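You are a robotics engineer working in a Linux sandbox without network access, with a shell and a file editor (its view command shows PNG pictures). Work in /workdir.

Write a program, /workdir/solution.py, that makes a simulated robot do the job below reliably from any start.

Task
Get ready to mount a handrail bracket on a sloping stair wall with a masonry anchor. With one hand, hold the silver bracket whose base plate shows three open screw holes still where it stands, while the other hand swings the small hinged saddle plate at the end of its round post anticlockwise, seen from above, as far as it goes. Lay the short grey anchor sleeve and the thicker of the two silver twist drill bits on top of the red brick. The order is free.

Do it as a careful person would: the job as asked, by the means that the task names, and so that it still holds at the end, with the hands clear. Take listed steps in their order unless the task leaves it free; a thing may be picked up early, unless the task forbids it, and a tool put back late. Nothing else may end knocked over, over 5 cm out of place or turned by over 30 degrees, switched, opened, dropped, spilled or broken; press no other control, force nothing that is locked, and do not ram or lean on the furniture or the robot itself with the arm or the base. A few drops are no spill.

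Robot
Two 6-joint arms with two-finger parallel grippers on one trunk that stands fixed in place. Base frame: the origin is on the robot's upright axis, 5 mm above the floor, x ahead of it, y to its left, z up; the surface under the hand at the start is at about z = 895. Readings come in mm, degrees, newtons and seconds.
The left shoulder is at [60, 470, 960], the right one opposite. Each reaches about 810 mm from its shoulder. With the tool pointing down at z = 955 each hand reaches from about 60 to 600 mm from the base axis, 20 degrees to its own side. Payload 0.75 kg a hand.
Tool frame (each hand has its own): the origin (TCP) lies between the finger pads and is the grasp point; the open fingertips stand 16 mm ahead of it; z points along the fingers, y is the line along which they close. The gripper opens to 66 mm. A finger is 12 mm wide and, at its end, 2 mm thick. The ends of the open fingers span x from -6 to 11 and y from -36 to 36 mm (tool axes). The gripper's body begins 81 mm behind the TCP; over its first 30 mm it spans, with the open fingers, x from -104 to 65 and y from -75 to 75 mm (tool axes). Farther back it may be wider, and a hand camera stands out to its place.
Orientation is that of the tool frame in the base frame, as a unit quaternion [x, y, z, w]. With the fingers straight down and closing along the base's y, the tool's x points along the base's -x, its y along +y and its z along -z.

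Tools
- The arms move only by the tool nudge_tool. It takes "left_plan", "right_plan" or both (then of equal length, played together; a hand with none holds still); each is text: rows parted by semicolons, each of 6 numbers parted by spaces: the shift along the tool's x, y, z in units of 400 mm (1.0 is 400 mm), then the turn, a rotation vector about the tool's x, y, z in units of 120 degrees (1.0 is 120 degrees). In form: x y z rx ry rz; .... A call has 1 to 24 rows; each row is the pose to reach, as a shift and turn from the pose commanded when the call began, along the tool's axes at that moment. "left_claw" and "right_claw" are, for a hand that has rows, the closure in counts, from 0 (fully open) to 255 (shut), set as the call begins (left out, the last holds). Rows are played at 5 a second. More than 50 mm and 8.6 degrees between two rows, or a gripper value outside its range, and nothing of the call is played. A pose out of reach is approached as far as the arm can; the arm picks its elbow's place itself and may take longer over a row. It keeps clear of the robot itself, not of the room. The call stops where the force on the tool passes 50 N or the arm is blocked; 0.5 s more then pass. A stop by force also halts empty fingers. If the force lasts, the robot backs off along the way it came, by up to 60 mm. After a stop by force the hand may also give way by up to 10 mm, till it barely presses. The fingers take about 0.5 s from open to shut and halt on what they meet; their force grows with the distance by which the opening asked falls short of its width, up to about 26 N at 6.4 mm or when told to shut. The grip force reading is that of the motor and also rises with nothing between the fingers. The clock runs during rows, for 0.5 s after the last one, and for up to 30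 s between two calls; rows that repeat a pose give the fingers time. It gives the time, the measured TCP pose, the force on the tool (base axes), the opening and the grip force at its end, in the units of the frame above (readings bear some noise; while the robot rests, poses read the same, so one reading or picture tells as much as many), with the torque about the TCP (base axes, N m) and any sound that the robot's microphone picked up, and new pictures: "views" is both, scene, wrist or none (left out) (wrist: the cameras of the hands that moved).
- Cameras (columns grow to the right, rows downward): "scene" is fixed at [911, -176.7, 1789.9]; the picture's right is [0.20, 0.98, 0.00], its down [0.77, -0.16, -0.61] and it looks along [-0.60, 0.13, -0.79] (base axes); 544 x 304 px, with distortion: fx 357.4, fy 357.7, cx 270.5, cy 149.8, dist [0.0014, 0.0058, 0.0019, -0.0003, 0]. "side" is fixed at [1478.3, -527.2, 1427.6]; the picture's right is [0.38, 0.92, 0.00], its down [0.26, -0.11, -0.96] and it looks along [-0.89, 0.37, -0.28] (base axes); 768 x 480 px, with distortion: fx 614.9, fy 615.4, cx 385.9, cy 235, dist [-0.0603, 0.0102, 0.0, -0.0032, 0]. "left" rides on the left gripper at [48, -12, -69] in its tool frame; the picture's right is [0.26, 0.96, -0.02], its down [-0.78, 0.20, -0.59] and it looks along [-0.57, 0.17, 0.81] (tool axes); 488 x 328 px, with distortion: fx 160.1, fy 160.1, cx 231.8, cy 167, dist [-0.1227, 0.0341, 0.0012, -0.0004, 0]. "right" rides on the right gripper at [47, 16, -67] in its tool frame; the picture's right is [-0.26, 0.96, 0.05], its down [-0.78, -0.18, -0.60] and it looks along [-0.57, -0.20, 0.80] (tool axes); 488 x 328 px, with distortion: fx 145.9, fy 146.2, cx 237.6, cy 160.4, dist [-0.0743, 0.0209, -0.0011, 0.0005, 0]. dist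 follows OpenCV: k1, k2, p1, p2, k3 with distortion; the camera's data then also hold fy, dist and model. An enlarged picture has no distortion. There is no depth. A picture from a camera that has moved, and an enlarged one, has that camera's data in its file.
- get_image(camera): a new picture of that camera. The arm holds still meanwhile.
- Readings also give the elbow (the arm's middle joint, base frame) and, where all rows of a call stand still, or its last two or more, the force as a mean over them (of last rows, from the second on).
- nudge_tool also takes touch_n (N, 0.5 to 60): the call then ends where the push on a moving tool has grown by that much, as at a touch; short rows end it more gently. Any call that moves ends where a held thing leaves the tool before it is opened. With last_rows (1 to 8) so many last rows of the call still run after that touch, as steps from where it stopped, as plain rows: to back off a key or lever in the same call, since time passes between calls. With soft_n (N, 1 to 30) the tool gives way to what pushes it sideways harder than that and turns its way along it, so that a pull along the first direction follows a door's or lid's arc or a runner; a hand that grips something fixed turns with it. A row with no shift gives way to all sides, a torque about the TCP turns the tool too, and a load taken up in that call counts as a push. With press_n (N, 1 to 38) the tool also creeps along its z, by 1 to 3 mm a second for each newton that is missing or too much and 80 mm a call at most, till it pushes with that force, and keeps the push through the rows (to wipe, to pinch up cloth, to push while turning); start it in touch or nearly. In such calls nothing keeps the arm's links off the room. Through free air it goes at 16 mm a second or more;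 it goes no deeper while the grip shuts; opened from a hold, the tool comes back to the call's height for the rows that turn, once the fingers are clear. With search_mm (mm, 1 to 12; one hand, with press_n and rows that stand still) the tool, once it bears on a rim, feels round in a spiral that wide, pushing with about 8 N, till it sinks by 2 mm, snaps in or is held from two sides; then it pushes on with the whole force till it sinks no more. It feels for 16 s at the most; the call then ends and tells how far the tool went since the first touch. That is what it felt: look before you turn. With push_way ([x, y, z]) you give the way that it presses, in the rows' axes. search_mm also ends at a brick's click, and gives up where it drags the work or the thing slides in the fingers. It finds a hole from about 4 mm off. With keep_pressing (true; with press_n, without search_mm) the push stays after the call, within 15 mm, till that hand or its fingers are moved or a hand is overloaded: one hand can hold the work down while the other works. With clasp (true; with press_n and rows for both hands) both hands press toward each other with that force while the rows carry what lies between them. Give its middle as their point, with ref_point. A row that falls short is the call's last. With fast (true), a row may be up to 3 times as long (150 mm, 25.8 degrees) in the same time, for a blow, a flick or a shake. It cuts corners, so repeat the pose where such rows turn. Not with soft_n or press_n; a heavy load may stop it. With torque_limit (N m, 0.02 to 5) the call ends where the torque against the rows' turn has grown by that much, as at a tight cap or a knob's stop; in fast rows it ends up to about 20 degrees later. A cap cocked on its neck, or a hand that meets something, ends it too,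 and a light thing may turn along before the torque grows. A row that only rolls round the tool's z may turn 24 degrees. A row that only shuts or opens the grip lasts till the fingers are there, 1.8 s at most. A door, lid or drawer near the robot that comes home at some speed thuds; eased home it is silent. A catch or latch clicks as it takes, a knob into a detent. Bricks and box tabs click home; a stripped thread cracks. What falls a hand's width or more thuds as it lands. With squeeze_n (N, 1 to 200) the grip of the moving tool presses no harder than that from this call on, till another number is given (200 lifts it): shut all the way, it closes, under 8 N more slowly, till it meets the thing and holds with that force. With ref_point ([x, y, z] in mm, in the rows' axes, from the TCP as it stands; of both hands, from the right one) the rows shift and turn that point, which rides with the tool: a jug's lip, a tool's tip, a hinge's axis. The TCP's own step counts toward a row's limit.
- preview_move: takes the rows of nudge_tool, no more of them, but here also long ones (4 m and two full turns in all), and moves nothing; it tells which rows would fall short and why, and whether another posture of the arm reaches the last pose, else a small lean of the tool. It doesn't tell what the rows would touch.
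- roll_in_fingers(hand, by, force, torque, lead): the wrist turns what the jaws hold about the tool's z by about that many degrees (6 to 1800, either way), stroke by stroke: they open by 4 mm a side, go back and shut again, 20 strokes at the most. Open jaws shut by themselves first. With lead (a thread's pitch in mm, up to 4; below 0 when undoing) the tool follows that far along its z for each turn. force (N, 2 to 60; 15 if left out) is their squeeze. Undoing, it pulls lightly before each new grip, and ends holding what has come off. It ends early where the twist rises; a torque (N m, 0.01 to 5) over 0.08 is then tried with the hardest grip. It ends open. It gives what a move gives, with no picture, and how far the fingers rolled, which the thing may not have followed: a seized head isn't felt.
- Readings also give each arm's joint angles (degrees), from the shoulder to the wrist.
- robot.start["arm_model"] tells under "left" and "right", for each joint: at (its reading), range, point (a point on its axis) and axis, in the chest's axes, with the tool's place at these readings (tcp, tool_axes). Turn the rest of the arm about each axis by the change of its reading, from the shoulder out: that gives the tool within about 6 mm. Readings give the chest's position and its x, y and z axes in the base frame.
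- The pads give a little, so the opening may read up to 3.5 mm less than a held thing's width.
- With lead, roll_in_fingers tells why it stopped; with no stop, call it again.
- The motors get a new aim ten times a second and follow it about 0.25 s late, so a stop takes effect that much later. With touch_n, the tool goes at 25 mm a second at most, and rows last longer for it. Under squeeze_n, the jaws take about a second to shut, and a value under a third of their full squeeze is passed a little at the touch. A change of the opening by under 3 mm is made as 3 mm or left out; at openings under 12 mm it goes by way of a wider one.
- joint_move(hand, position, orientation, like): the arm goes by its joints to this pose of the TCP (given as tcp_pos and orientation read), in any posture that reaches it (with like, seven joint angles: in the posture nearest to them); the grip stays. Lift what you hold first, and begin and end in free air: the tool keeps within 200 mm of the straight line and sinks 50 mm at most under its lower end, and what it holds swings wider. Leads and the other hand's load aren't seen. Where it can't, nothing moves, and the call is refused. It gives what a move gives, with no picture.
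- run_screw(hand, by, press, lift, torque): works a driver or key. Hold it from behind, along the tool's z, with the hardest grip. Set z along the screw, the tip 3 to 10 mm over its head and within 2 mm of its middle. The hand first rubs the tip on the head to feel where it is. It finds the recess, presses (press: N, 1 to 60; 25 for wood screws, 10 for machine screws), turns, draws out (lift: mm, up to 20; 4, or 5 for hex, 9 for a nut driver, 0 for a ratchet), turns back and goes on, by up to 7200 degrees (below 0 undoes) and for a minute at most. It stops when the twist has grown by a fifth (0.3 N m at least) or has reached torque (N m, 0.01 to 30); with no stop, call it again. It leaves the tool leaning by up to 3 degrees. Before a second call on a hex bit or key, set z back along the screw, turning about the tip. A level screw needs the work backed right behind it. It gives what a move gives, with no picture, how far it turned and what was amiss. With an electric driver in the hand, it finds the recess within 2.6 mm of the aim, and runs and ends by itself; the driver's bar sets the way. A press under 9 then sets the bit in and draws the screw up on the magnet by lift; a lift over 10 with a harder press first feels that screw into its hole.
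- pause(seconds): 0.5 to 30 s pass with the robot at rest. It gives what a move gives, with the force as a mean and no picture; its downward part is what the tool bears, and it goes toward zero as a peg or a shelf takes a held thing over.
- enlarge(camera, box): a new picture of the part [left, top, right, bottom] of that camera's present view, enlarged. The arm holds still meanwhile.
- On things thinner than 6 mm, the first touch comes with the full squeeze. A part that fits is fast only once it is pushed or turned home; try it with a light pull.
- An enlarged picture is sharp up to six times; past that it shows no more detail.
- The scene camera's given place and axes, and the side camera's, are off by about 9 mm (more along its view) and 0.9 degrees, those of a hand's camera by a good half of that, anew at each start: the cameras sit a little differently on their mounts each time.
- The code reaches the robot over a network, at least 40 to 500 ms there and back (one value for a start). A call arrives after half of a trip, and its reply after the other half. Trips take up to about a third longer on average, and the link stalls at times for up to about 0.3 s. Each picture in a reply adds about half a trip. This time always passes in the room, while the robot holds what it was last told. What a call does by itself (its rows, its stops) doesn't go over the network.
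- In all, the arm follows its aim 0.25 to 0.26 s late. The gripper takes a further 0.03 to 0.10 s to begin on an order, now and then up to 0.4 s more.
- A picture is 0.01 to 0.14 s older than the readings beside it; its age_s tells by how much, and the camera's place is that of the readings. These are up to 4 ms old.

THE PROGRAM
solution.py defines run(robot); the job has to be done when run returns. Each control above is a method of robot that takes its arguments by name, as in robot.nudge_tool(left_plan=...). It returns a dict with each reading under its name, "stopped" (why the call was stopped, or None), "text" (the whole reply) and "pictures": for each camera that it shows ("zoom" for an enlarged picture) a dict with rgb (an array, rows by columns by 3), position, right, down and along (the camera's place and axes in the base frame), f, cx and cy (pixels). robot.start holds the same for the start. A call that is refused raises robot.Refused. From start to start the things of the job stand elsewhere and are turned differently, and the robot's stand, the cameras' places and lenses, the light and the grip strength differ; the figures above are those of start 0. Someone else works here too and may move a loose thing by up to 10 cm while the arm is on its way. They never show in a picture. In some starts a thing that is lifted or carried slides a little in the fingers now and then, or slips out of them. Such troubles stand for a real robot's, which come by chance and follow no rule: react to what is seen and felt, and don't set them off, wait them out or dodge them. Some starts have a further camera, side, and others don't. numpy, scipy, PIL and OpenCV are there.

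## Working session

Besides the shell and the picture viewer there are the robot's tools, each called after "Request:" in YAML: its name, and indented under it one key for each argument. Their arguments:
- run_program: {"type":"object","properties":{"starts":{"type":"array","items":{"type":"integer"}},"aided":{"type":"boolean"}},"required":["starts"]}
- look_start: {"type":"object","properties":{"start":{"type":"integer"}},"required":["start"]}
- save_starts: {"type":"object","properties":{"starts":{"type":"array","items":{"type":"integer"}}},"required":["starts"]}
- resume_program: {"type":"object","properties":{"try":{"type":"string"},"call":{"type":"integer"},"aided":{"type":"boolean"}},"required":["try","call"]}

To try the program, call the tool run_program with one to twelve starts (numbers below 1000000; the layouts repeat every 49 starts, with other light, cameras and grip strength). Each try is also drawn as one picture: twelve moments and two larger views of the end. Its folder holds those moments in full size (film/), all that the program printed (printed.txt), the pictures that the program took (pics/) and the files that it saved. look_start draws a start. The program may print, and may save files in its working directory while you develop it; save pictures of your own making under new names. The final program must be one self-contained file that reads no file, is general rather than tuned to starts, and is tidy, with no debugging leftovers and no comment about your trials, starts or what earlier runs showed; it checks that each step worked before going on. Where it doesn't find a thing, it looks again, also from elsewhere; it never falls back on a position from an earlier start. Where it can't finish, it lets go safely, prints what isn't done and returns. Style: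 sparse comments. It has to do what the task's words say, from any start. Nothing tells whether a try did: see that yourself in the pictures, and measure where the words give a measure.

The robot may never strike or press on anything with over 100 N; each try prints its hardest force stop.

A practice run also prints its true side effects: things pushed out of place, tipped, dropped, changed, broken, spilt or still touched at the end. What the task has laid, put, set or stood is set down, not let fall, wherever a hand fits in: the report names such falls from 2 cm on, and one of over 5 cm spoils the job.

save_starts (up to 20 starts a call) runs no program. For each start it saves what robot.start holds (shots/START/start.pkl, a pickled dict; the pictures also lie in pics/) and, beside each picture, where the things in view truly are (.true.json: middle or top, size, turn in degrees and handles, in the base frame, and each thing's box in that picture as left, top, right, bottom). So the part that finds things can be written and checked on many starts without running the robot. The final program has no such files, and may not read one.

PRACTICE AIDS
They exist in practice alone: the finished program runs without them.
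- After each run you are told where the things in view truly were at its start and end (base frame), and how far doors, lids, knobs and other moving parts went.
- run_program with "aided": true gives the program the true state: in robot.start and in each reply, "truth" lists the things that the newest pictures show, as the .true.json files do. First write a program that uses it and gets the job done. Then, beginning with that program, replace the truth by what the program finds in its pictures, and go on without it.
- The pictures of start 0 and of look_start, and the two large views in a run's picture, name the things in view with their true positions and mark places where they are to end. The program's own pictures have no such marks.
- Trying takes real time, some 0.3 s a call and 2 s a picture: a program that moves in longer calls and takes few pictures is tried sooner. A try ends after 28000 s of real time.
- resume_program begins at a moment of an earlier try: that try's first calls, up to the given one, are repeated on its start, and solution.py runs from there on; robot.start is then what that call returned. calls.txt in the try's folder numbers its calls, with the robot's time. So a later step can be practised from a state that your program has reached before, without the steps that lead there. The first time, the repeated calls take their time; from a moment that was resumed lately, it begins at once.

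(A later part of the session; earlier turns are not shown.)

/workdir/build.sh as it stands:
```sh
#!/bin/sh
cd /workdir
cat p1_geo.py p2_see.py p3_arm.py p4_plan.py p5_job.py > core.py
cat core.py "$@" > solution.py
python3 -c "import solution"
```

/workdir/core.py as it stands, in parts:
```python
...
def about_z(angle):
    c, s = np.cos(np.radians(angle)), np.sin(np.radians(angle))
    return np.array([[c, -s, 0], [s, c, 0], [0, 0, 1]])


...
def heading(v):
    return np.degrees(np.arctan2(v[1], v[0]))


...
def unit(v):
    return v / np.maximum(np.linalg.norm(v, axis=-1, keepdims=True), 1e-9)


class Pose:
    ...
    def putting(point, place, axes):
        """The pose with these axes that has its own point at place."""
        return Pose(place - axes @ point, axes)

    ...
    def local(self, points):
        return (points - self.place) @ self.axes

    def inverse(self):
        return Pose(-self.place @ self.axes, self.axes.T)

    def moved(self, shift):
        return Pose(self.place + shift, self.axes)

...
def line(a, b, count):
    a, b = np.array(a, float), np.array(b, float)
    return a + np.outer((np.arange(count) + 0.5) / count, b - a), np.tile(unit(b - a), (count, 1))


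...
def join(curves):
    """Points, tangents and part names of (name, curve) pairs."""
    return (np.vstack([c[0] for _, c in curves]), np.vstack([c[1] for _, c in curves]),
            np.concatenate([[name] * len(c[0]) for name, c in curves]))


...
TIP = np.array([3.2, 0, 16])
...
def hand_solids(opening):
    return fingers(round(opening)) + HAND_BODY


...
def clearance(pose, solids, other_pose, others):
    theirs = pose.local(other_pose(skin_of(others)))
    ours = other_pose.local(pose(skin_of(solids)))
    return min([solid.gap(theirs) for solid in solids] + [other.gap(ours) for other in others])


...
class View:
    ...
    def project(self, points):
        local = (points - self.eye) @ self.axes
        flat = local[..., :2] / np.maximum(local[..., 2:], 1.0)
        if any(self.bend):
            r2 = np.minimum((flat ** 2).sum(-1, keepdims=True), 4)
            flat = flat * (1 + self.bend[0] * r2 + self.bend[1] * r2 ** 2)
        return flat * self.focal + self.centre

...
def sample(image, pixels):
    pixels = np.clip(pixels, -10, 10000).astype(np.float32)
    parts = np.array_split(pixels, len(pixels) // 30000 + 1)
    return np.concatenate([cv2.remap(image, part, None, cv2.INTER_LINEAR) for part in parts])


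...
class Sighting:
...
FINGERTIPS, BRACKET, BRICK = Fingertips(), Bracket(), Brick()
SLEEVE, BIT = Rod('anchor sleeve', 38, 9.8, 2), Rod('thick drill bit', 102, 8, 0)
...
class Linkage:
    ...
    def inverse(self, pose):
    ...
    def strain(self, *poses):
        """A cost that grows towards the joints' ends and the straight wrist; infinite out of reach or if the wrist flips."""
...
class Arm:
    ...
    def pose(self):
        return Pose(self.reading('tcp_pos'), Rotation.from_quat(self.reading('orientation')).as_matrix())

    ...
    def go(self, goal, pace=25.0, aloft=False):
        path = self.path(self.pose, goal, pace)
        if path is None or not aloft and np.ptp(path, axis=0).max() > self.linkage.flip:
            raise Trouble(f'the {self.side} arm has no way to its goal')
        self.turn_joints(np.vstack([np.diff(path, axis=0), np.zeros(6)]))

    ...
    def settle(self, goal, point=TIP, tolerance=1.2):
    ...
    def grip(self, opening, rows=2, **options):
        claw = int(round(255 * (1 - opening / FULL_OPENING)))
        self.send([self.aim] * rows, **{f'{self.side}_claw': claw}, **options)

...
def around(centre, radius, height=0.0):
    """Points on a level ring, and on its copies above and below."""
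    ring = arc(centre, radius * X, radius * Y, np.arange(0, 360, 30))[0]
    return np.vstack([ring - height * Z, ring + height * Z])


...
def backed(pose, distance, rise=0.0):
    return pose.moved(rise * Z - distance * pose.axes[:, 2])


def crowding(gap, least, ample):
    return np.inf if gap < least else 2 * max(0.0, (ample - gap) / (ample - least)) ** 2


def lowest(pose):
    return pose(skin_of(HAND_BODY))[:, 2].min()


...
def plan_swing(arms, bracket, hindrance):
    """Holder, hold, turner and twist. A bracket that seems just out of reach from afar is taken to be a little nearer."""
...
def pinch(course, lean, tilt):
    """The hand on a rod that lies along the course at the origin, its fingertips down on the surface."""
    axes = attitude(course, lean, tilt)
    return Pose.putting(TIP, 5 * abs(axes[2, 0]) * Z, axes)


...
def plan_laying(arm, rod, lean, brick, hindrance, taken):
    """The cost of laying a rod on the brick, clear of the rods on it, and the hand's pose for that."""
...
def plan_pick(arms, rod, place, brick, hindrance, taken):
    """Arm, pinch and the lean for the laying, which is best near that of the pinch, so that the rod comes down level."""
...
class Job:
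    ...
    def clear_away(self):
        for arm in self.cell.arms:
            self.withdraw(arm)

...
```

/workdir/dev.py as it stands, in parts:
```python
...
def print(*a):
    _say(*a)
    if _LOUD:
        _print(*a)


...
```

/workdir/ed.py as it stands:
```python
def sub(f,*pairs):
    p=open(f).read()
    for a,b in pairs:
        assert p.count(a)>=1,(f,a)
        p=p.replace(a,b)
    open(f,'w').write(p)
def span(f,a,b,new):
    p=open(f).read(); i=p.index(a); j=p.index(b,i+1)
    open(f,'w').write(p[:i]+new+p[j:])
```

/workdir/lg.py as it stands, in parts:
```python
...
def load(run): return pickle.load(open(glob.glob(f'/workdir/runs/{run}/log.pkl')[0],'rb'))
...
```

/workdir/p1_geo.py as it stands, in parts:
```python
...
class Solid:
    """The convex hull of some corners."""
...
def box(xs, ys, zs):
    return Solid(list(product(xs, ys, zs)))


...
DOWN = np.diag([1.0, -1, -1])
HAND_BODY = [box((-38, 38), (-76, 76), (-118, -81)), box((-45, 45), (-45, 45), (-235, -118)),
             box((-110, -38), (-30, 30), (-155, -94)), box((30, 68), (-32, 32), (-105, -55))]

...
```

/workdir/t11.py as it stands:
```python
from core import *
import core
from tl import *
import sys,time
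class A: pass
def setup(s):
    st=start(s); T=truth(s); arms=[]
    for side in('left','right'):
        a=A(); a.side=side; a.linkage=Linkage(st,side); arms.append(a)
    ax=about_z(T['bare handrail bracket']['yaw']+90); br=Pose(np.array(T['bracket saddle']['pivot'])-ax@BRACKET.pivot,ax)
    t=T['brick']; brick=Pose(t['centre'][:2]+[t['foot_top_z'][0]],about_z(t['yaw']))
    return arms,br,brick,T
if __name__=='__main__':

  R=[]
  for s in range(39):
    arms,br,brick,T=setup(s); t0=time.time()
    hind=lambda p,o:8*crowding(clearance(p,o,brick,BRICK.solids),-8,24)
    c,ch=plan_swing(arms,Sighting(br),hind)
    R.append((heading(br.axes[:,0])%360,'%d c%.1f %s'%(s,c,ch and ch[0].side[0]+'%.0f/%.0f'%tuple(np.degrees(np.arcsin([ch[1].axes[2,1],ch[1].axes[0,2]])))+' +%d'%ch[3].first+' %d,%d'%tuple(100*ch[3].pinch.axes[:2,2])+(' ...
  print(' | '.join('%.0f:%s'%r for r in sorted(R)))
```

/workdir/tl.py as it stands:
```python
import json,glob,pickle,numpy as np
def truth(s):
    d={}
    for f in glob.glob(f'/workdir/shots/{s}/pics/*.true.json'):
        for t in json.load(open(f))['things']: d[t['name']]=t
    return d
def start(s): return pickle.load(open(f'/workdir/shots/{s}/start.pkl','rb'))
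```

```bash
cd /workdir && cat > t46.py <<'E'
from t11 import *
s,d=int(sys.argv[1]),int(sys.argv[2])
arms,br,brick,T=setup(s)
out=d*unit(min((brick.place-a.linkage.shoulder for a in arms),key=size)*[1,1,0]); br,brick=br.moved(out),brick.moved(out)
t=T['lead anchor']; place=Pose(np.array(t['centre'])-4.3*Z+out,about_z(t['yaw']+90))
for arm in arms:
  for course in (0,180):
    rows=[]
    for tilt in range(-35,36,5):
        o=''
        for lean in range(-48,49,6):
            hand=pinch(course,lean,tilt); c=3*arm.linkage.strain(backed(place@hand,0,36),place@hand)
            if c<np.inf: o+=' l%d:%.0f/g%.0f/w%.0f'%(lean,c,min(clearance(place@hand,hand_solids(20),a,b.solids) for a,b in((brick,BRICK),(br,BRACKET))),lowest(hand))
        if o and abs(tilt) in (0,10,15,20,25): print(arm.side[0],course,'t',tilt,o[:230])
E
python3 t46.py 40 15
```

```text
l 0 t -25  l48:4/g14/w-19
l 0 t -20  l42:3/g12/w-1 l48:2/g10/w-17
l 0 t -15  l42:2/g7/w1 l48:1/g6/w-14
l 0 t -10  l42:3/g2/w4 l48:0/g2/w-12
l 0 t 0  l48:1/g-8/w-7
l 0 t 10  l48:2/g-18/w-12
l 180 t 0  l-48:1/g-8/w3
l 180 t 10  l-48:0/g2/w-3 l-42:3/g2/w7
l 180 t 15  l-48:0/g6/w-5 l-42:1/g7/w4
l 180 t 20  l-48:1/g10/w-8 l-42:1/g12/w1
l 180 t 25  l-48:1/g11/w-11 l-42:0/g16/w-2 l-36:3/g19/w7
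r 0 t 15  l42:3/g-18/w1 l48:3/g-18/w-14
r 0 t 20  l24:2/g-15/w43 l30:1/g-18/w28 l36:1/g-18/w14 l42:1/g-18/w-1 l48:1/g-18/w-17
r 0 t 25  l6:2/g-18/w52 l12:1/g-18/w47 l18:0/g-18/w41 l24:0/g-18/w35 l30:0/g-18/w25 l36:0/g-18/w10 l42:0/g-18/w-4 l48:0/g-18/w-19
r 180 t -25  l-48:0/g-18/w-11 l-42:0/g-18/w-2 l-36:0/g-18/w7 l-30:0/g-18/w15 l-24:0/g-18/w23 l-18:1/g-16/w31 l-12:1/g-18/w38 l-6:3/g-18/w45
r 180 t -20  l-48:1/g-18/w-8 l-42:1/g-18/w1 l-36:1/g-18/w10 l-30:1/g-18/w19 l-24:2/g-14/w27
r 180 t -15  l-48:3/g-18/w-5
```

```bash
cd /workdir && python3 t46.py 40 0 | grep '^r'; python3 t46.py 40 -10 | grep '^r'; python3 - <<'E'
from t11 import *
arms,br,brick,T=setup(40)
t=T['lead anchor']; place=Pose(np.array(t['centre'])-4.3*Z,about_z(t['yaw']+90))
print('bracket in rod frame',place.local(br([[-55,0,0],[-18,0,66],[55,0,66],[78,0,66]])).round(), 'shoulder',place.local(arms[1].linkage.shoulder).round())
print('brick',place.local(brick([[-107,51,65],[107,51,65]])).round())
for c,l,tl in((180,-24,-15),(180,-24,-20),(0,24,20),(0,12,20),(0,36,15),(0,0,25)):
    h=place@pinch(c,l,tl)
    print(c,l,tl,[[round(clearance(h,[a],br,[b])) for b in BRACKET.solids] for a in hand_solids(20)[2:]], round(clearance(h,hand_solids(20),brick,BRICK.solids)), arms[1].linkage.inverse(h) is not None and round(arms[1].linkage.inverse(h)[2]))
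E
```

```text
r 0 t 10  l42:3/g-18/w4 l48:2/g-18/w-12
r 0 t 15  l24:2/g-13/w47 l30:1/g-15/w32 l36:1/g-18/w17 l42:1/g-18/w1 l48:1/g-18/w-14
r 0 t 20  l12:1/g-10/w56 l18:1/g-14/w50 l24:0/g-15/w43 l30:0/g-18/w28 l36:0/g-18/w14 l42:0/g-18/w-1 l48:0/g-18/w-17
r 0 t 25  l0:1/g-18/w51 l6:0/g-18/w52 l12:0/g-18/w47 l18:0/g-18/w41 l24:0/g-18/w35 l30:0/g-18/w25 l36:0/g-18/w10 l42:0/g-18/w-4 l48:0/g-18/w-19
r 180 t -25  l-48:0/g-18/w-11 l-42:0/g-18/w-2 l-36:0/g-18/w7 l-30:0/g-18/w15 l-24:0/g-18/w23 l-18:0/g-16/w31 l-12:0/g-18/w38 l-6:1/g-18/w45 l0:2/g-18/w51
r 180 t -20  l-48:0/g-18/w-8 l-42:0/g-18/w1 l-36:0/g-18/w10 l-30:0/g-18/w19 l-24:0/g-14/w27 l-18:1/g-12/w35 l-12:2/g-10/w43
r 180 t -15  l-48:1/g-18/w-5 l-42:1/g-18/w4 l-36:1/g-16/w13 l-30:2/g-15/w22 l-24:3/g-7/w31
r 180 t -10  l-48:2/g-18/w-3
r 0 t 10  l30:3/g-9/w35 l36:2/g-18/w20 l42:1/g-18/w4 l48:1/g-18/w-12
r 0 t 15  l18:2/g-7/w59 l24:1/g-13/w47 l30:0/g-15/w32 l36:0/g-18/w17 l42:0/g-18/w1 l48:0/g-18/w-14
r 0 t 20  l0:3/g-11/w56 l6:1/g-10/w59 l12:0/g-10/w56 l18:0/g-14/w50 l24:0/g-15/w43 l30:0/g-18/w28 l36:0/g-18/w14 l42:0/g-18/w-1 l48:0/g-18/w-17
r 0 t 25  l-6:1/g-16/w45 l0:0/g-18/w51 l6:0/g-18/w52 l12:0/g-18/w47 l18:0/g-18/w41 l24:0/g-18/w35 l30:0/g-18/w25 l36:0/g-18/w10 l42:0/g-18/w-4 l48:0/g-18/w-19
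r 180 t -25  l-48:0/g-18/w-11 l-42:0/g-18/w-2 l-36:0/g-18/w7 l-30:0/g-18/w15 l-24:0/g-18/w23 l-18:0/g-16/w31 l-12:0/g-18/w38 l-6:0/g-18/w45 l0:1/g-18/w51 l6:2/g-15/w52
r 180 t -20  l-48:0/g-18/w-8 l-42:0/g-18/w1 l-36:0/g-18/w10 l-30:0/g-18/w19 l-24:0/g-14/w27 l-18:0/g-12/w35 l-12:1/g-10/w43 l-6:2/g-10/w50
r 180 t -15  l-48:0/g-18/w-5 l-42:0/g-18/w4 l-36:0/g-16/w13 l-30:1/g-15/w22 l-24:1/g-7/w31 l-18:2/g-7/w39
r 180 t -10  l-48:1/g-18/w-3 l-42:1/g-18/w7 l-36:2/g-12/w16
bracket in rod frame [[-120.  -55.   -1.]
 [ -88.  -75.   65.]
 [ -27. -113.   65.]
 [  -7. -125.   65.]] shoulder [-236. -591.   53.]
brick [[147. -75.  64.]
 [ 50. 115.  64.]]
180 -24 -15 [[-7, -3, 35, -1], [17, 28, 63, 34], [47, 50, 72, 39], [14, 15, 20, 47]] 68 46
180 -24 -20 [[-14, -7, 27, -8], [12, 23, 57, 28], [39, 43, 69, 31], [8, 10, 17, 44]] 69 56
0 24 20 [[-15, -9, 27, -7], [12, 23, 57, 28], [11, 12, 35, 54], [37, 36, 55, 25]] 64 56
0 12 20 [[-8, 5, 40, -10], [24, 35, 77, 24], [11, 16, 53, 43], [44, 51, 55, 32]] 43 51
0 36 15 [[-18, -14, 22, 7], [11, 20, 44, 38], [19, 23, 26, 66], [32, 35, 49, 28]] 71 52
0 0 25 [[-8, 18, 43, -18], [23, 41, 80, 17], [12, 21, 63, 26], [49, 67, 51, 32]] 34 51
```

```bash
cd /workdir && cat > t47.py <<'E'
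from t11 import *
s=40
for d in (0,15,30):
  arms,br,brick,T=setup(s)
  out=d*unit(min((brick.place-a.linkage.shoulder for a in arms),key=size)*[1,1,0]); br,brick=br.moved(out),brick.moved(out)
  t=T['lead anchor']; place=Pose(np.array(t['centre'])-4.3*Z+out,about_z(t['yaw']+90)); arm=arms[1]; o=''
  for course in range(0,360,30):
    R=[]
    for tilt in range(-25,26,5):
        for lean in range(-42,43,6):
            hand=pinch(course,lean,tilt); c=3*arm.linkage.strain(backed(place@hand,0,36),place@hand)
            if c<np.inf and lowest(hand)>5: R.append((min(clearance(place@hand,hand_solids(48 if course%180==90 else 24),a,b.solids) for a,b in((brick,BRICK),(br,BRACKET))),lean,tilt,c))
    if R: o+=' | c%d g%.0f l%d t%d'%(course,*max(R)[:3])
  print(d,o)
E
python3 t47.py
```

```text
0  | c0 g-10 l12 t20 | c30 g-4 l36 t-10 | c60 g-13 l36 t-25 | c90 g-4 l36 t25 | c120 g-6 l18 t-15 | c150 g-11 l0 t-25 | c180 g-7 l-24 t-15 | c210 g-5 l-30 t0 | c240 g2 l-24 t0 | c270 g-1 l-18 t15 | c300 g-5 l-18 t15 | c330 g-11 l0 t25
15  | c0 g-15 l24 t20 | c30 g-7 l36 t-5 | c60 g-13 l36 t-25 | c90 g-4 l36 t25 | c120 g-12 l24 t-15 | c150 g-11 l0 t-25 | c180 g-14 l-24 t-20 | c210 g-6 l-30 t-5 | c240 g-9 l-30 t-5 | c270 g-7 l-18 t25 | c300 g-10 l-24 t15 | c330 g-13 l-6 t25
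30  | c0 g-18 l24 t25 | c30 g-13 l30 t10 | c90 g-14 l42 t5 | c120 g-16 l30 t-15 | c180 g-16 l-18 t-25 | c210 g-12 l-36 t-5 | c240 g-9 l-30 t-5 | c270 g-10 l-24 t20 | c300 g-12 l-24 t20
```

```bash
cd /workdir && cat > x_hand.py <<'E'


def run(robot):
    import pickle
    job = Job(robot); arm = job.cell.arms[1]; side = View(robot.start['pictures']['side']); out = []
    job.clear_away(); arm.grip(20)
    tip = np.array([380, -400, 1080.])
    gaze = unit(tip + 100 * Z - side.eye); across = unit(np.cross(gaze, Z)); down = np.cross(gaze, across)
    for x in (across, -gaze):
        axes = np.column_stack([x, np.cross(down, x), down])
        if arm.linkage.strain(Pose.putting(TIP, tip, axes)) == np.inf:
            axes = axes @ about_z(180)
        goal = Pose.putting(TIP, tip, axes)
        arm.go(goal, aloft=True); arm.settle(goal)
        px = side.project(arm.pose(around(-70 * Z, 115, 95)))
        pic = robot.enlarge(camera='side', box=[int(v) for v in np.r_[px.min(0), px.max(0)]])['pictures']['zoom']
        out.append((dict(pic), arm.pose.place, arm.pose.axes))
    pickle.dump(out, open('hand.pkl', 'wb'))
E
./build.sh x_hand.py
```

```text
(no output)
```

Request:
run_program:
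  starts: [0]
  aided: true

```text
start 0: the program ran to its end; ended at 24 s after 15 calls; force stops 0; side effects: drill is still touched; picture: runs/047_start0/film.png
truly, at the start (base frame, mm): bare handrail bracket middle [303.0, 136.0, 932.0], turned 172.0 degrees; bracket saddle middle [294.0, 70.0, 961.0], turned to -0.0 degrees (shut -40.0, open 40.0); lead anchor middle [445.0, 239.0, 899.0], turned -114.0 degrees; brick middle [610.0, 236.0, 927.0], turned 102.0 degrees; thick masonry bit middle [475.0, 213.0, 899.0], turned -30.0 degrees; drill speed slider middle [451.0, -412.0, 1138.0], slid to 0.0 (shut 0.0, open 12.0); hammer drill middle [458.0, -409.0, 1035.0], turned 116.0 degrees; drill direction switch middle [471.0, -402.0, 1075.0], slid to -0.0 (shut -5.0, open 5.0); drill trigger middle [488.0, -394.0, 1057.0], slid to -0.0 (shut 0.0, open 8.0); drill mode collar middle [509.0, -384.0, 1105.0], turned to 45.0 degrees (shut 0.0, open 90.0); pointed pan-head screw middle [439.0, 284.0, 899.0], turned 27.0 degrees; drill chuck middle [539.0, -369.0, 1105.0], turned to 0.0 degrees (shut 0.0, open 150.0); safety goggles middle [426.0, -609.0, 931.0], turned 107.0 degrees; battery pack middle [478.0, -399.0, 919.0], turned 116.0 degrees; pack release button middle [530.0, -373.0, 914.0], turned to -0.0 degrees (shut 0.0, open 12.0); machine screw middle [526.0, 57.0, 898.0], turned 85.0 degrees
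truly, at the end (base frame, mm): bare handrail bracket middle [303.0, 136.0, 932.0], turned 172.0 degrees; bracket saddle middle [294.0, 70.0, 961.0], turned to -0.0 degrees (shut -40.0, open 40.0); lead anchor middle [445.0, 239.0, 899.0], turned -114.0 degrees; brick middle [610.0, 236.0, 927.0], turned 102.0 degrees; thick masonry bit middle [475.0, 213.0, 899.0], turned -30.0 degrees; hammer drill middle [461.0, -409.0, 1037.0], turned 117.0 degrees; drill speed slider middle [456.0, -411.0, 1140.0], slid to 0.0 (shut 0.0, open 12.0); drill direction switch middle [475.0, -402.0, 1076.0], slid to -0.0 (shut -5.0, open 5.0); drill trigger middle [491.0, -393.0, 1058.0], slid to -0.0 (shut 0.0, open 8.0); drill mode collar middle [513.0, -382.0, 1105.0], turned to 45.0 degrees (shut 0.0, open 90.0); drill chuck middle [543.0, -367.0, 1104.0], turned to 0.0 degrees (shut 0.0, open 150.0); battery pack middle [479.0, -400.0, 921.0], turned 117.0 degrees; pack release button middle [531.0, -373.0, 914.0], turned to -0.0 degrees (shut 0.0, open 12.0); safety goggles middle [426.0, -609.0, 931.0], turned 107.0 degrees; cross-head driver bit middle [613.0, -309.0, 898.0], turned -108.0 degrees; thin masonry bit middle [530.0, -190.0, 897.0], turned -61.0 degrees
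truly, parts that move: bracket saddle turns from -40 (shut) to 40 (open) degrees: -0 at the start, -0 to -0 on the way, -0 at the end; drill speed slider slides from 0 (shut) to 12 (open) mm: 0 at the start, 0 to 0 on the way, 0 at the end; drill direction switch slides from -5 (shut) to 5 (open) mm: -0 at the start, -0 to -0 on the way, -0 at the end; drill trigger slides from 0 (shut) to 8 (open) mm: -0 at the start, -0 to -0 on the way, -0 at the end; drill mode collar turns from 0 (shut) to 90 (open) degrees: 45 at the start, 45 to 45 on the way, 45 at the end; drill chuck turns from 0 (shut) to 150 (open) degrees: 0 at the start, 0 to 0 on the way, 0 at the end; pack release button turns from 0 (shut) to 12 (open) degrees: -0 at the start, -0 to -0 on the way, -0 at the end
```

```bash
cd /workdir && cat > t48.py <<'E'
from core import *
import pickle,sys
ims=[]
for i,(pic,pl,ax) in enumerate(pickle.load(open(sys.argv[1]+'/hand.pkl','rb'))):
    v=View(pic); P=Pose(pl,ax); u=(X,Y)[i%2]
    a,b=np.meshgrid(np.arange(-130,130,.5),np.arange(-190,40,.5))
    im=sample(v.rgb,v.project(P(a[...,None]*u+b[...,None]*Z))).clip(0,255); im=(255*(im/255)**.6).astype(np.uint8)
    for t in range(-120,121,20): cv2.line(im,(2*(t+130),0),(2*(t+130),460),(0,200,255),1) if t%40==0 else 0; cv2.putText(im,str(t),(2*(t+130)-10,455),0,.35,(255,0,0))
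    for t in range(-180,40,20): cv2.line(im,(0,2*(t+190)),(520,2*(t+190)),(0,200,255),1) if t%40==0 else 0; cv2.putText(im,str(t),(0,2*(t+190)),0,.35,(255,0,0))
    ims.append(im)
cv2.imwrite('v/a.png',np.hstack(ims)[...,::-1])
E
python3 t48.py runs/047_start0
```

```text
(no output)
```

View /workdir/v/a.png

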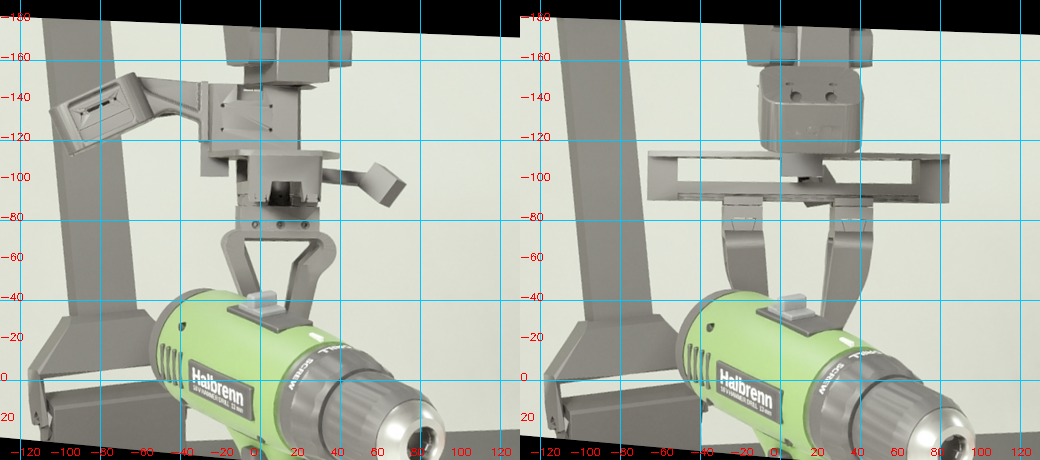

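```bash
cd /workdir && ./build.sh && cat > t49.py <<'E'
# all plans -> pickle, for comparing versions
from t11 import *
from multiprocessing import Pool
def one(s):
    arms,br,brick,T=setup(s); taken=[]
    hb=lambda p,o:8*crowding(clearance(p,o,brick,BRICK.solids),-8,24)
    try:
        ch=plan_swing(arms,Sighting(br),hb); sw=ch[0].side[0]+'%d,%d'%tuple(100*ch[1].axes[:2,2])+'+%d'%ch[3].first+':%d,%d'%tuple(100*ch[3].pinch.axes[:2,2])
    except Hopeless: sw='none'
    R=[sw]
    hind=lambda p,o:8*sum(crowding(clearance(p,o,a,b.solids),-8,24) for a,b in((brick,BRICK),(br,BRACKET)))
    for rod,n in((BIT,'thick masonry bit'),(SLEEVE,'lead anchor')):
        t=T[n]; place=Pose(np.array(t['centre'])-4.3*Z,about_z(t['yaw']+90))
        try: a,g,l=plan_pick(arms,rod,place,brick,hind,taken)
        except Hopeless: R.append('none'); continue
        c,h=plan_laying(a,rod,l,brick,hind,taken); p=h(TIP); co=heading(h.axes[:,1])+90; tl=np.degrees(np.arcsin([g.axes[2,1],h.axes[2,1]]))
        taken.append((Pose(p*[1,1,0]+65*Z,about_z(co)),rod.solids))
        gap=min(clearance(place@g,hand_solids(20),a,b.solids) for a,b in((brick,BRICK),(br,BRACKET)))
        R.append('%s%.0f/%d t%.0f/%.0f g%.0f'%(a.side[0],np.degrees(np.arctan2(g.axes[2,0],-g.axes[2,2])),l,*tl,gap))
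    return R
if __name__=='__main__':
    R=Pool(2).map(one,range(49)); pickle.dump(R,open('pl_%s.pkl'%sys.argv[1],'wb'))
    print('tight:',' | '.join('%d%s %s'%(s,' bs'[k],r[k]) for s,r in enumerate(R) for k in (1,2) if r[k]=='none' or int(r[k].split('g')[-1])<20))
    if len(sys.argv)>2:
        O=pickle.load(open('pl_%s.pkl'%sys.argv[2],'rb'))
        print('changed:',' | '.join('%d%s %s -> %s'%(s,'wbs'[k],o[k],r[k]) for s,(o,r) in enumerate(zip(O,R)) for k in range(3) if o[k].split(' g')[0]!=r[k].split(' g')[0]))
E
time python3 t49.py a
```

```text
tight: 1b l12/30 t-5/-12 g19 | 2s l12/24 t0/-12 g19 | 10b l12/24 t-5/-12 g18 | 13b l12/30 t-5/-12 g18 | 16b l-12/-30 t20/0 g16 | 17b l-24/-36 t-5/0 g13 | 18b l12/48 t-15/0 g19 | 18s l36/54 t0/0 g15 | 22s l12/24 t0/12 g18 | 25b l12/24 t-5/-12 g16 | 27b l12/36 t-15/-12 g19 | 27s l36/54 t0/0 g18 | 32b r-12/-30 t5/0 g18 | 32s r-6/-36 t5/0 g14 | 34b l6/12 t0/12 g18 | 34s l12/24 t0/12 g18 | 37b l-12/-18 t0/0 g18 | 40b r30/54 t-5/0 g2 | 40s r-24/-54 t15/0 g-7 | 41s l12/24 t0/-12 g18
real	1m17.116s
user	2m15.959s
sys	0m0.173s
```

```bash
cd /workdir && cat > /tmp/e.py <<'E'
from ed import *
sub('p1_geo.py',('''HAND_BODY = [box((-38, 38), (-76, 76), (-118, -81)), box((-45, 45), (-45, 45), (-235, -118)),
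             box((-110, -38), (-30, 30), (-155, -94)), box((30, 68), (-32, 32), (-105, -55))]''',
'''HAND_BODY = [Solid([*product((-22, 22), (-76, 76), [-81]), *product((-38, 38), (-76, 76), [-118])]),
             box((-45, 45), (-45, 45), (-235, -118)), box((-110, -38), (-30, 30), (-155, -94)),
             box((30, 68), (-32, 32), (-105, -55))]'''))
E
PYTHONPATH=. python3 /tmp/e.py; ./build.sh; python3 t47.py; python3 t49.py b a | tail -1 | cut -c1-1800; sed -i 's/box((30, 68), (-32, 32), (-105, -55))/box((30, 68), (-32, 32), (-105, -68))/' p1_geo.py; ./build.sh; python3 t47.py
```

```text
0  | c0 g-7 l24 t15 | c30 g-2 l36 t-10 | c60 g-12 l42 t-5 | c90 g-4 l36 t25 | c120 g-5 l24 t-10 | c150 g-11 l0 t-25 | c180 g-7 l-24 t-15 | c210 g-2 l-12 t-25 | c240 g2 l-24 t0 | c270 g-1 l-18 t15 | c300 g-2 l-24 t10 | c330 g-11 l-6 t25
15  | c0 g-14 l24 t20 | c30 g-5 l42 t-5 | c60 g-13 l36 t-25 | c90 g-4 l36 t25 | c120 g-6 l24 t-15 | c150 g-11 l0 t-25 | c180 g-13 l-24 t-20 | c210 g-6 l-30 t-5 | c240 g-9 l-30 t-5 | c270 g-7 l-24 t20 | c300 g-5 l-24 t15 | c330 g-11 l-6 t25
30  | c0 g-15 l18 t25 | c30 g-5 l42 t-5 | c90 g-14 l42 t5 | c120 g-12 l24 t-20 | c180 g-15 l-18 t-25 | c210 g-12 l-36 t-5 | c240 g-9 l-30 t-5 | c270 g-7 l-24 t20 | c300 g-12 l-24 t20
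changed: 2w l74,-6+0:-55,17 -> l74,6+0:-46,17 | 4w l74,-13+0:-42,43 -> l74,-6+0:-42,43 | 5w l74,-6+0:-40,49 -> l74,6+0:-46,17 | 6w l74,13+0:-44,30 -> l74,13+0:-46,17 | 7w l74,-6+0:-55,17 -> l74,6+0:-46,17 | 8w l74,-6+0:-55,17 -> l74,0+0:-46,17 | 9w l58,40+24:-55,10 -> l74,39+24:-55,10 | 10w l74,0+0:-44,30 -> l74,6+0:-46,17 | 12w l74,-13+0:-42,43 -> l74,-6+0:-42,43 | 12b l6/24 t0/12 g20 -> l-12/-24 t0/12 g23 | 13w l74,-13+0:-42,43 -> l74,-6+0:-42,43 | 14w l74,-13+0:-42,43 -> l58,-25+0:-38,55 | 15w l74,-13+0:-42,43 -> l74,-13+0:-44,30 | 16w l58,60+0:-55,-10 -> l58,60+0:-46,10 | 17w l74,-6+0:-38,55 -> l74,-20+0:-38,55 | 18w l74,20+0:-55,17 -> l74,20+0:-55,3 | 18b l12/48 t-15/0 g19 -> r-36/-54 t5/-12 g15 | 18s l36/54 t0/0 g15 -> l36/48 t0/0 g16 | 19w l74,20+0:-55,10 -> l74,27+0:-55,10 | 19b l18/36 t0/0 g20 -> l24/36 t0/0 g19 | 20w l74,-6+0:-55,17 -> l74,6+0:-46,17 | 21w l74,-6+0:-40,49 -> l74,6+0:-46,17 | 22w l74,-13+0:-42,43 -> l74,-6+0:-42,43 | 23w l74,27+0:-55,-17 -> l74,33+0:-45,-24 | 25w l74,-6+0:-55,17 -> l74,6+0:-46,17 | 26w l74,-13+0:-42,43 -> l74,-6+0:-42,43 | 27w l74,13+0:-44,30 -> l74,13+0:-46,17 | 27s l36/54 t0/0 g18 -> l36/54 t0/12 g18 | 28w l74,-13+0:-42,43 -> l74,-6+0:-42,43 | 29w l74,-27+0:-31,55 -> l74,-20+0:-31,55 | 30w l74,-6+12:-55,17 -> l74,0+12:-55,17 | 30s l-18/-30 t0/12 g26 -> l-24/-36 t0/0 g26 | 31w l74,-13+0:-42,43 -> l74,0+0:-44,30 | 32w l74,39+0:-55,3 -> l74,39+0:-45,-24 | 32b r-12/-30 t5/0 g18 -> r-12/-30 t0/0 g27 | 32s r-6/-36 t5/0 g14 -> r-12/-36 t5/0 g17 | 37b l-12/-18 t0/0 g18 -> l18/18 t0/0 g18 | 37s l0/-12 t0/12 g26 -> l6/12 t0/12 g29 | 39w l74,-6+0:-38,55 -> l74,-20+0:-22,55 | 40w l74,-6+12:-26,71 -> l74,0+12:-26,71 | 40s r-24/-54 t15/0 g-7 -> r-30/-54 t15/0 g-8 | 41w l74,-13+0:-42,43 -> l74,-6+0:-42,43 | 43w l74,-13+0:-31,55 -> l74,-20+0
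0  | c0 g-7 l24 t15 | c30 g-2 l36 t-10 | c60 g-12 l42 t-5 | c90 g-4 l36 t25 | c120 g-5 l24 t-10 | c150 g-11 l0 t-25 | c180 g-7 l-24 t-15 | c210 g-3 l-18 t-15 | c240 g1 l-24 t0 | c270 g-3 l-18 t15 | c300 g-2 l-24 t10 | c330 g-8 l-42 t25
15  | c0 g-14 l24 t20 | c30 g-5 l42 t-5 | c60 g-13 l36 t-25 | c90 g-4 l36 t25 | c120 g-6 l24 t-15 | c150 g-11 l0 t-25 | c180 g-13 l-24 t-20 | c210 g-6 l-30 t-5 | c240 g-9 l-30 t-5 | c270 g-7 l-24 t20 | c300 g-5 l-24 t15 | c330 g-11 l-6 t25
30  | c0 g-15 l18 t25 | c30 g-5 l42 t-5 | c90 g-14 l42 t5 | c120 g-12 l24 t-20 | c180 g-15 l-18 t-25 | c210 g-12 l-36 t-5 | c240 g-9 l-30 t-5 | c270 g-7 l-24 t20 | c300 g-12 l-24 t20
```

```bash
cd /workdir && python3 - <<'E'
import re
g=open('good_045.py').read(); p=open('p1_geo.py').read()
pat=re.compile(r'HAND_BODY = \[.*?\)\)\]\n',re.S)
open('p1_geo.py','w').write(pat.sub(lambda m:pat.search(g).group(0),p))
E
./build.sh; diff good_045.py solution.py; python3 t46.py 40 0 | grep '^l'; python3 t46.py 40 -15 | grep '^l 180'; python3 - <<'E'
from t11 import *
# where the bench is bare and light, along y=0, in the start pictures
for s in (40,0,5,9,18,27,46,48,12,21):
    v=View(start(s)['pictures']['scene']); z=truth(s)['brick']['foot_top_z'][0]
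    print(s,sample(v.grey,v.project(np.array([[[x,0,z] for x in range(160,440,20)]]))).round().astype(int)[0])
E
```

```text
1193c1193
<         leans = [(((later - lean) / 18) ** 2, later) for later in range(-42, 55, 6) if abs(later - lean) < 45]
---
>         leans = [(((later - lean) / 18) ** 2, later) for later in range(-54, 55, 6) if abs(later - lean) < 45]
l 0 t -25  l48:3/g14/w-19
l 0 t -20  l36:5/g14/w14 l42:2/g12/w-1 l48:1/g10/w-17
l 0 t -15  l42:2/g7/w1 l48:0/g6/w-14
l 0 t -10  l42:2/g2/w4 l48:0/g2/w-12
l 0 t 0  l48:1/g-8/w-7
l 0 t 10  l48:2/g-18/w-12
l 180 t 0  l-48:1/g-8/w3
l 180 t 10  l-48:0/g2/w-3 l-42:2/g2/w7
l 180 t 15  l-48:0/g6/w-5 l-42:1/g7/w4
l 180 t 20  l-48:1/g10/w-8 l-42:1/g12/w1
l 180 t 25  l-48:2/g11/w-11 l-42:0/g16/w-2 l-36:2/g19/w7
l 180 t -10  l-48:3/g-18/w-3
l 180 t 0  l-48:1/g-8/w3
l 180 t 10  l-48:0/g2/w-3 l-42:2/g2/w7
l 180 t 15  l-48:0/g6/w-5 l-42:1/g7/w4
l 180 t 20  l-48:1/g10/w-8 l-42:0/g12/w1 l-36:3/g14/w10
l 180 t 25  l-48:2/g11/w-11 l-42:0/g16/w-2 l-36:2/g19/w7
40 [ 60  59  59  57  56  50  31  29  27 151 199 202 203 202]
0 [ 44  45  45  46  25  45 196 196 196 196 197 198 198 198]
5 [ 53  52  51  52  52 187 197 162 124  99 123 197 199 198]
9 [ 46  48  48  32  25  75  81  79  82  91 200 200 200 200]
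18 [ 70  72  72  68  42  33  68 195 195 188 140 132 141 163]
27 [ 68  69  68  69  36  27 130 164 192 191 163 148 130 189]
46 [ 80  78  76  72  25 187 198 194 191 190 194 198 199 199]
48 [109 100 120 147 148 201 202 201 201 201 200 199 199 200]
12 [ 68  66  65  65  34  22 117 199 199 201 203 200 204 203]
21 [ 59  58  59  56  39  92 141 189 188 189 188 191 195 201]
```

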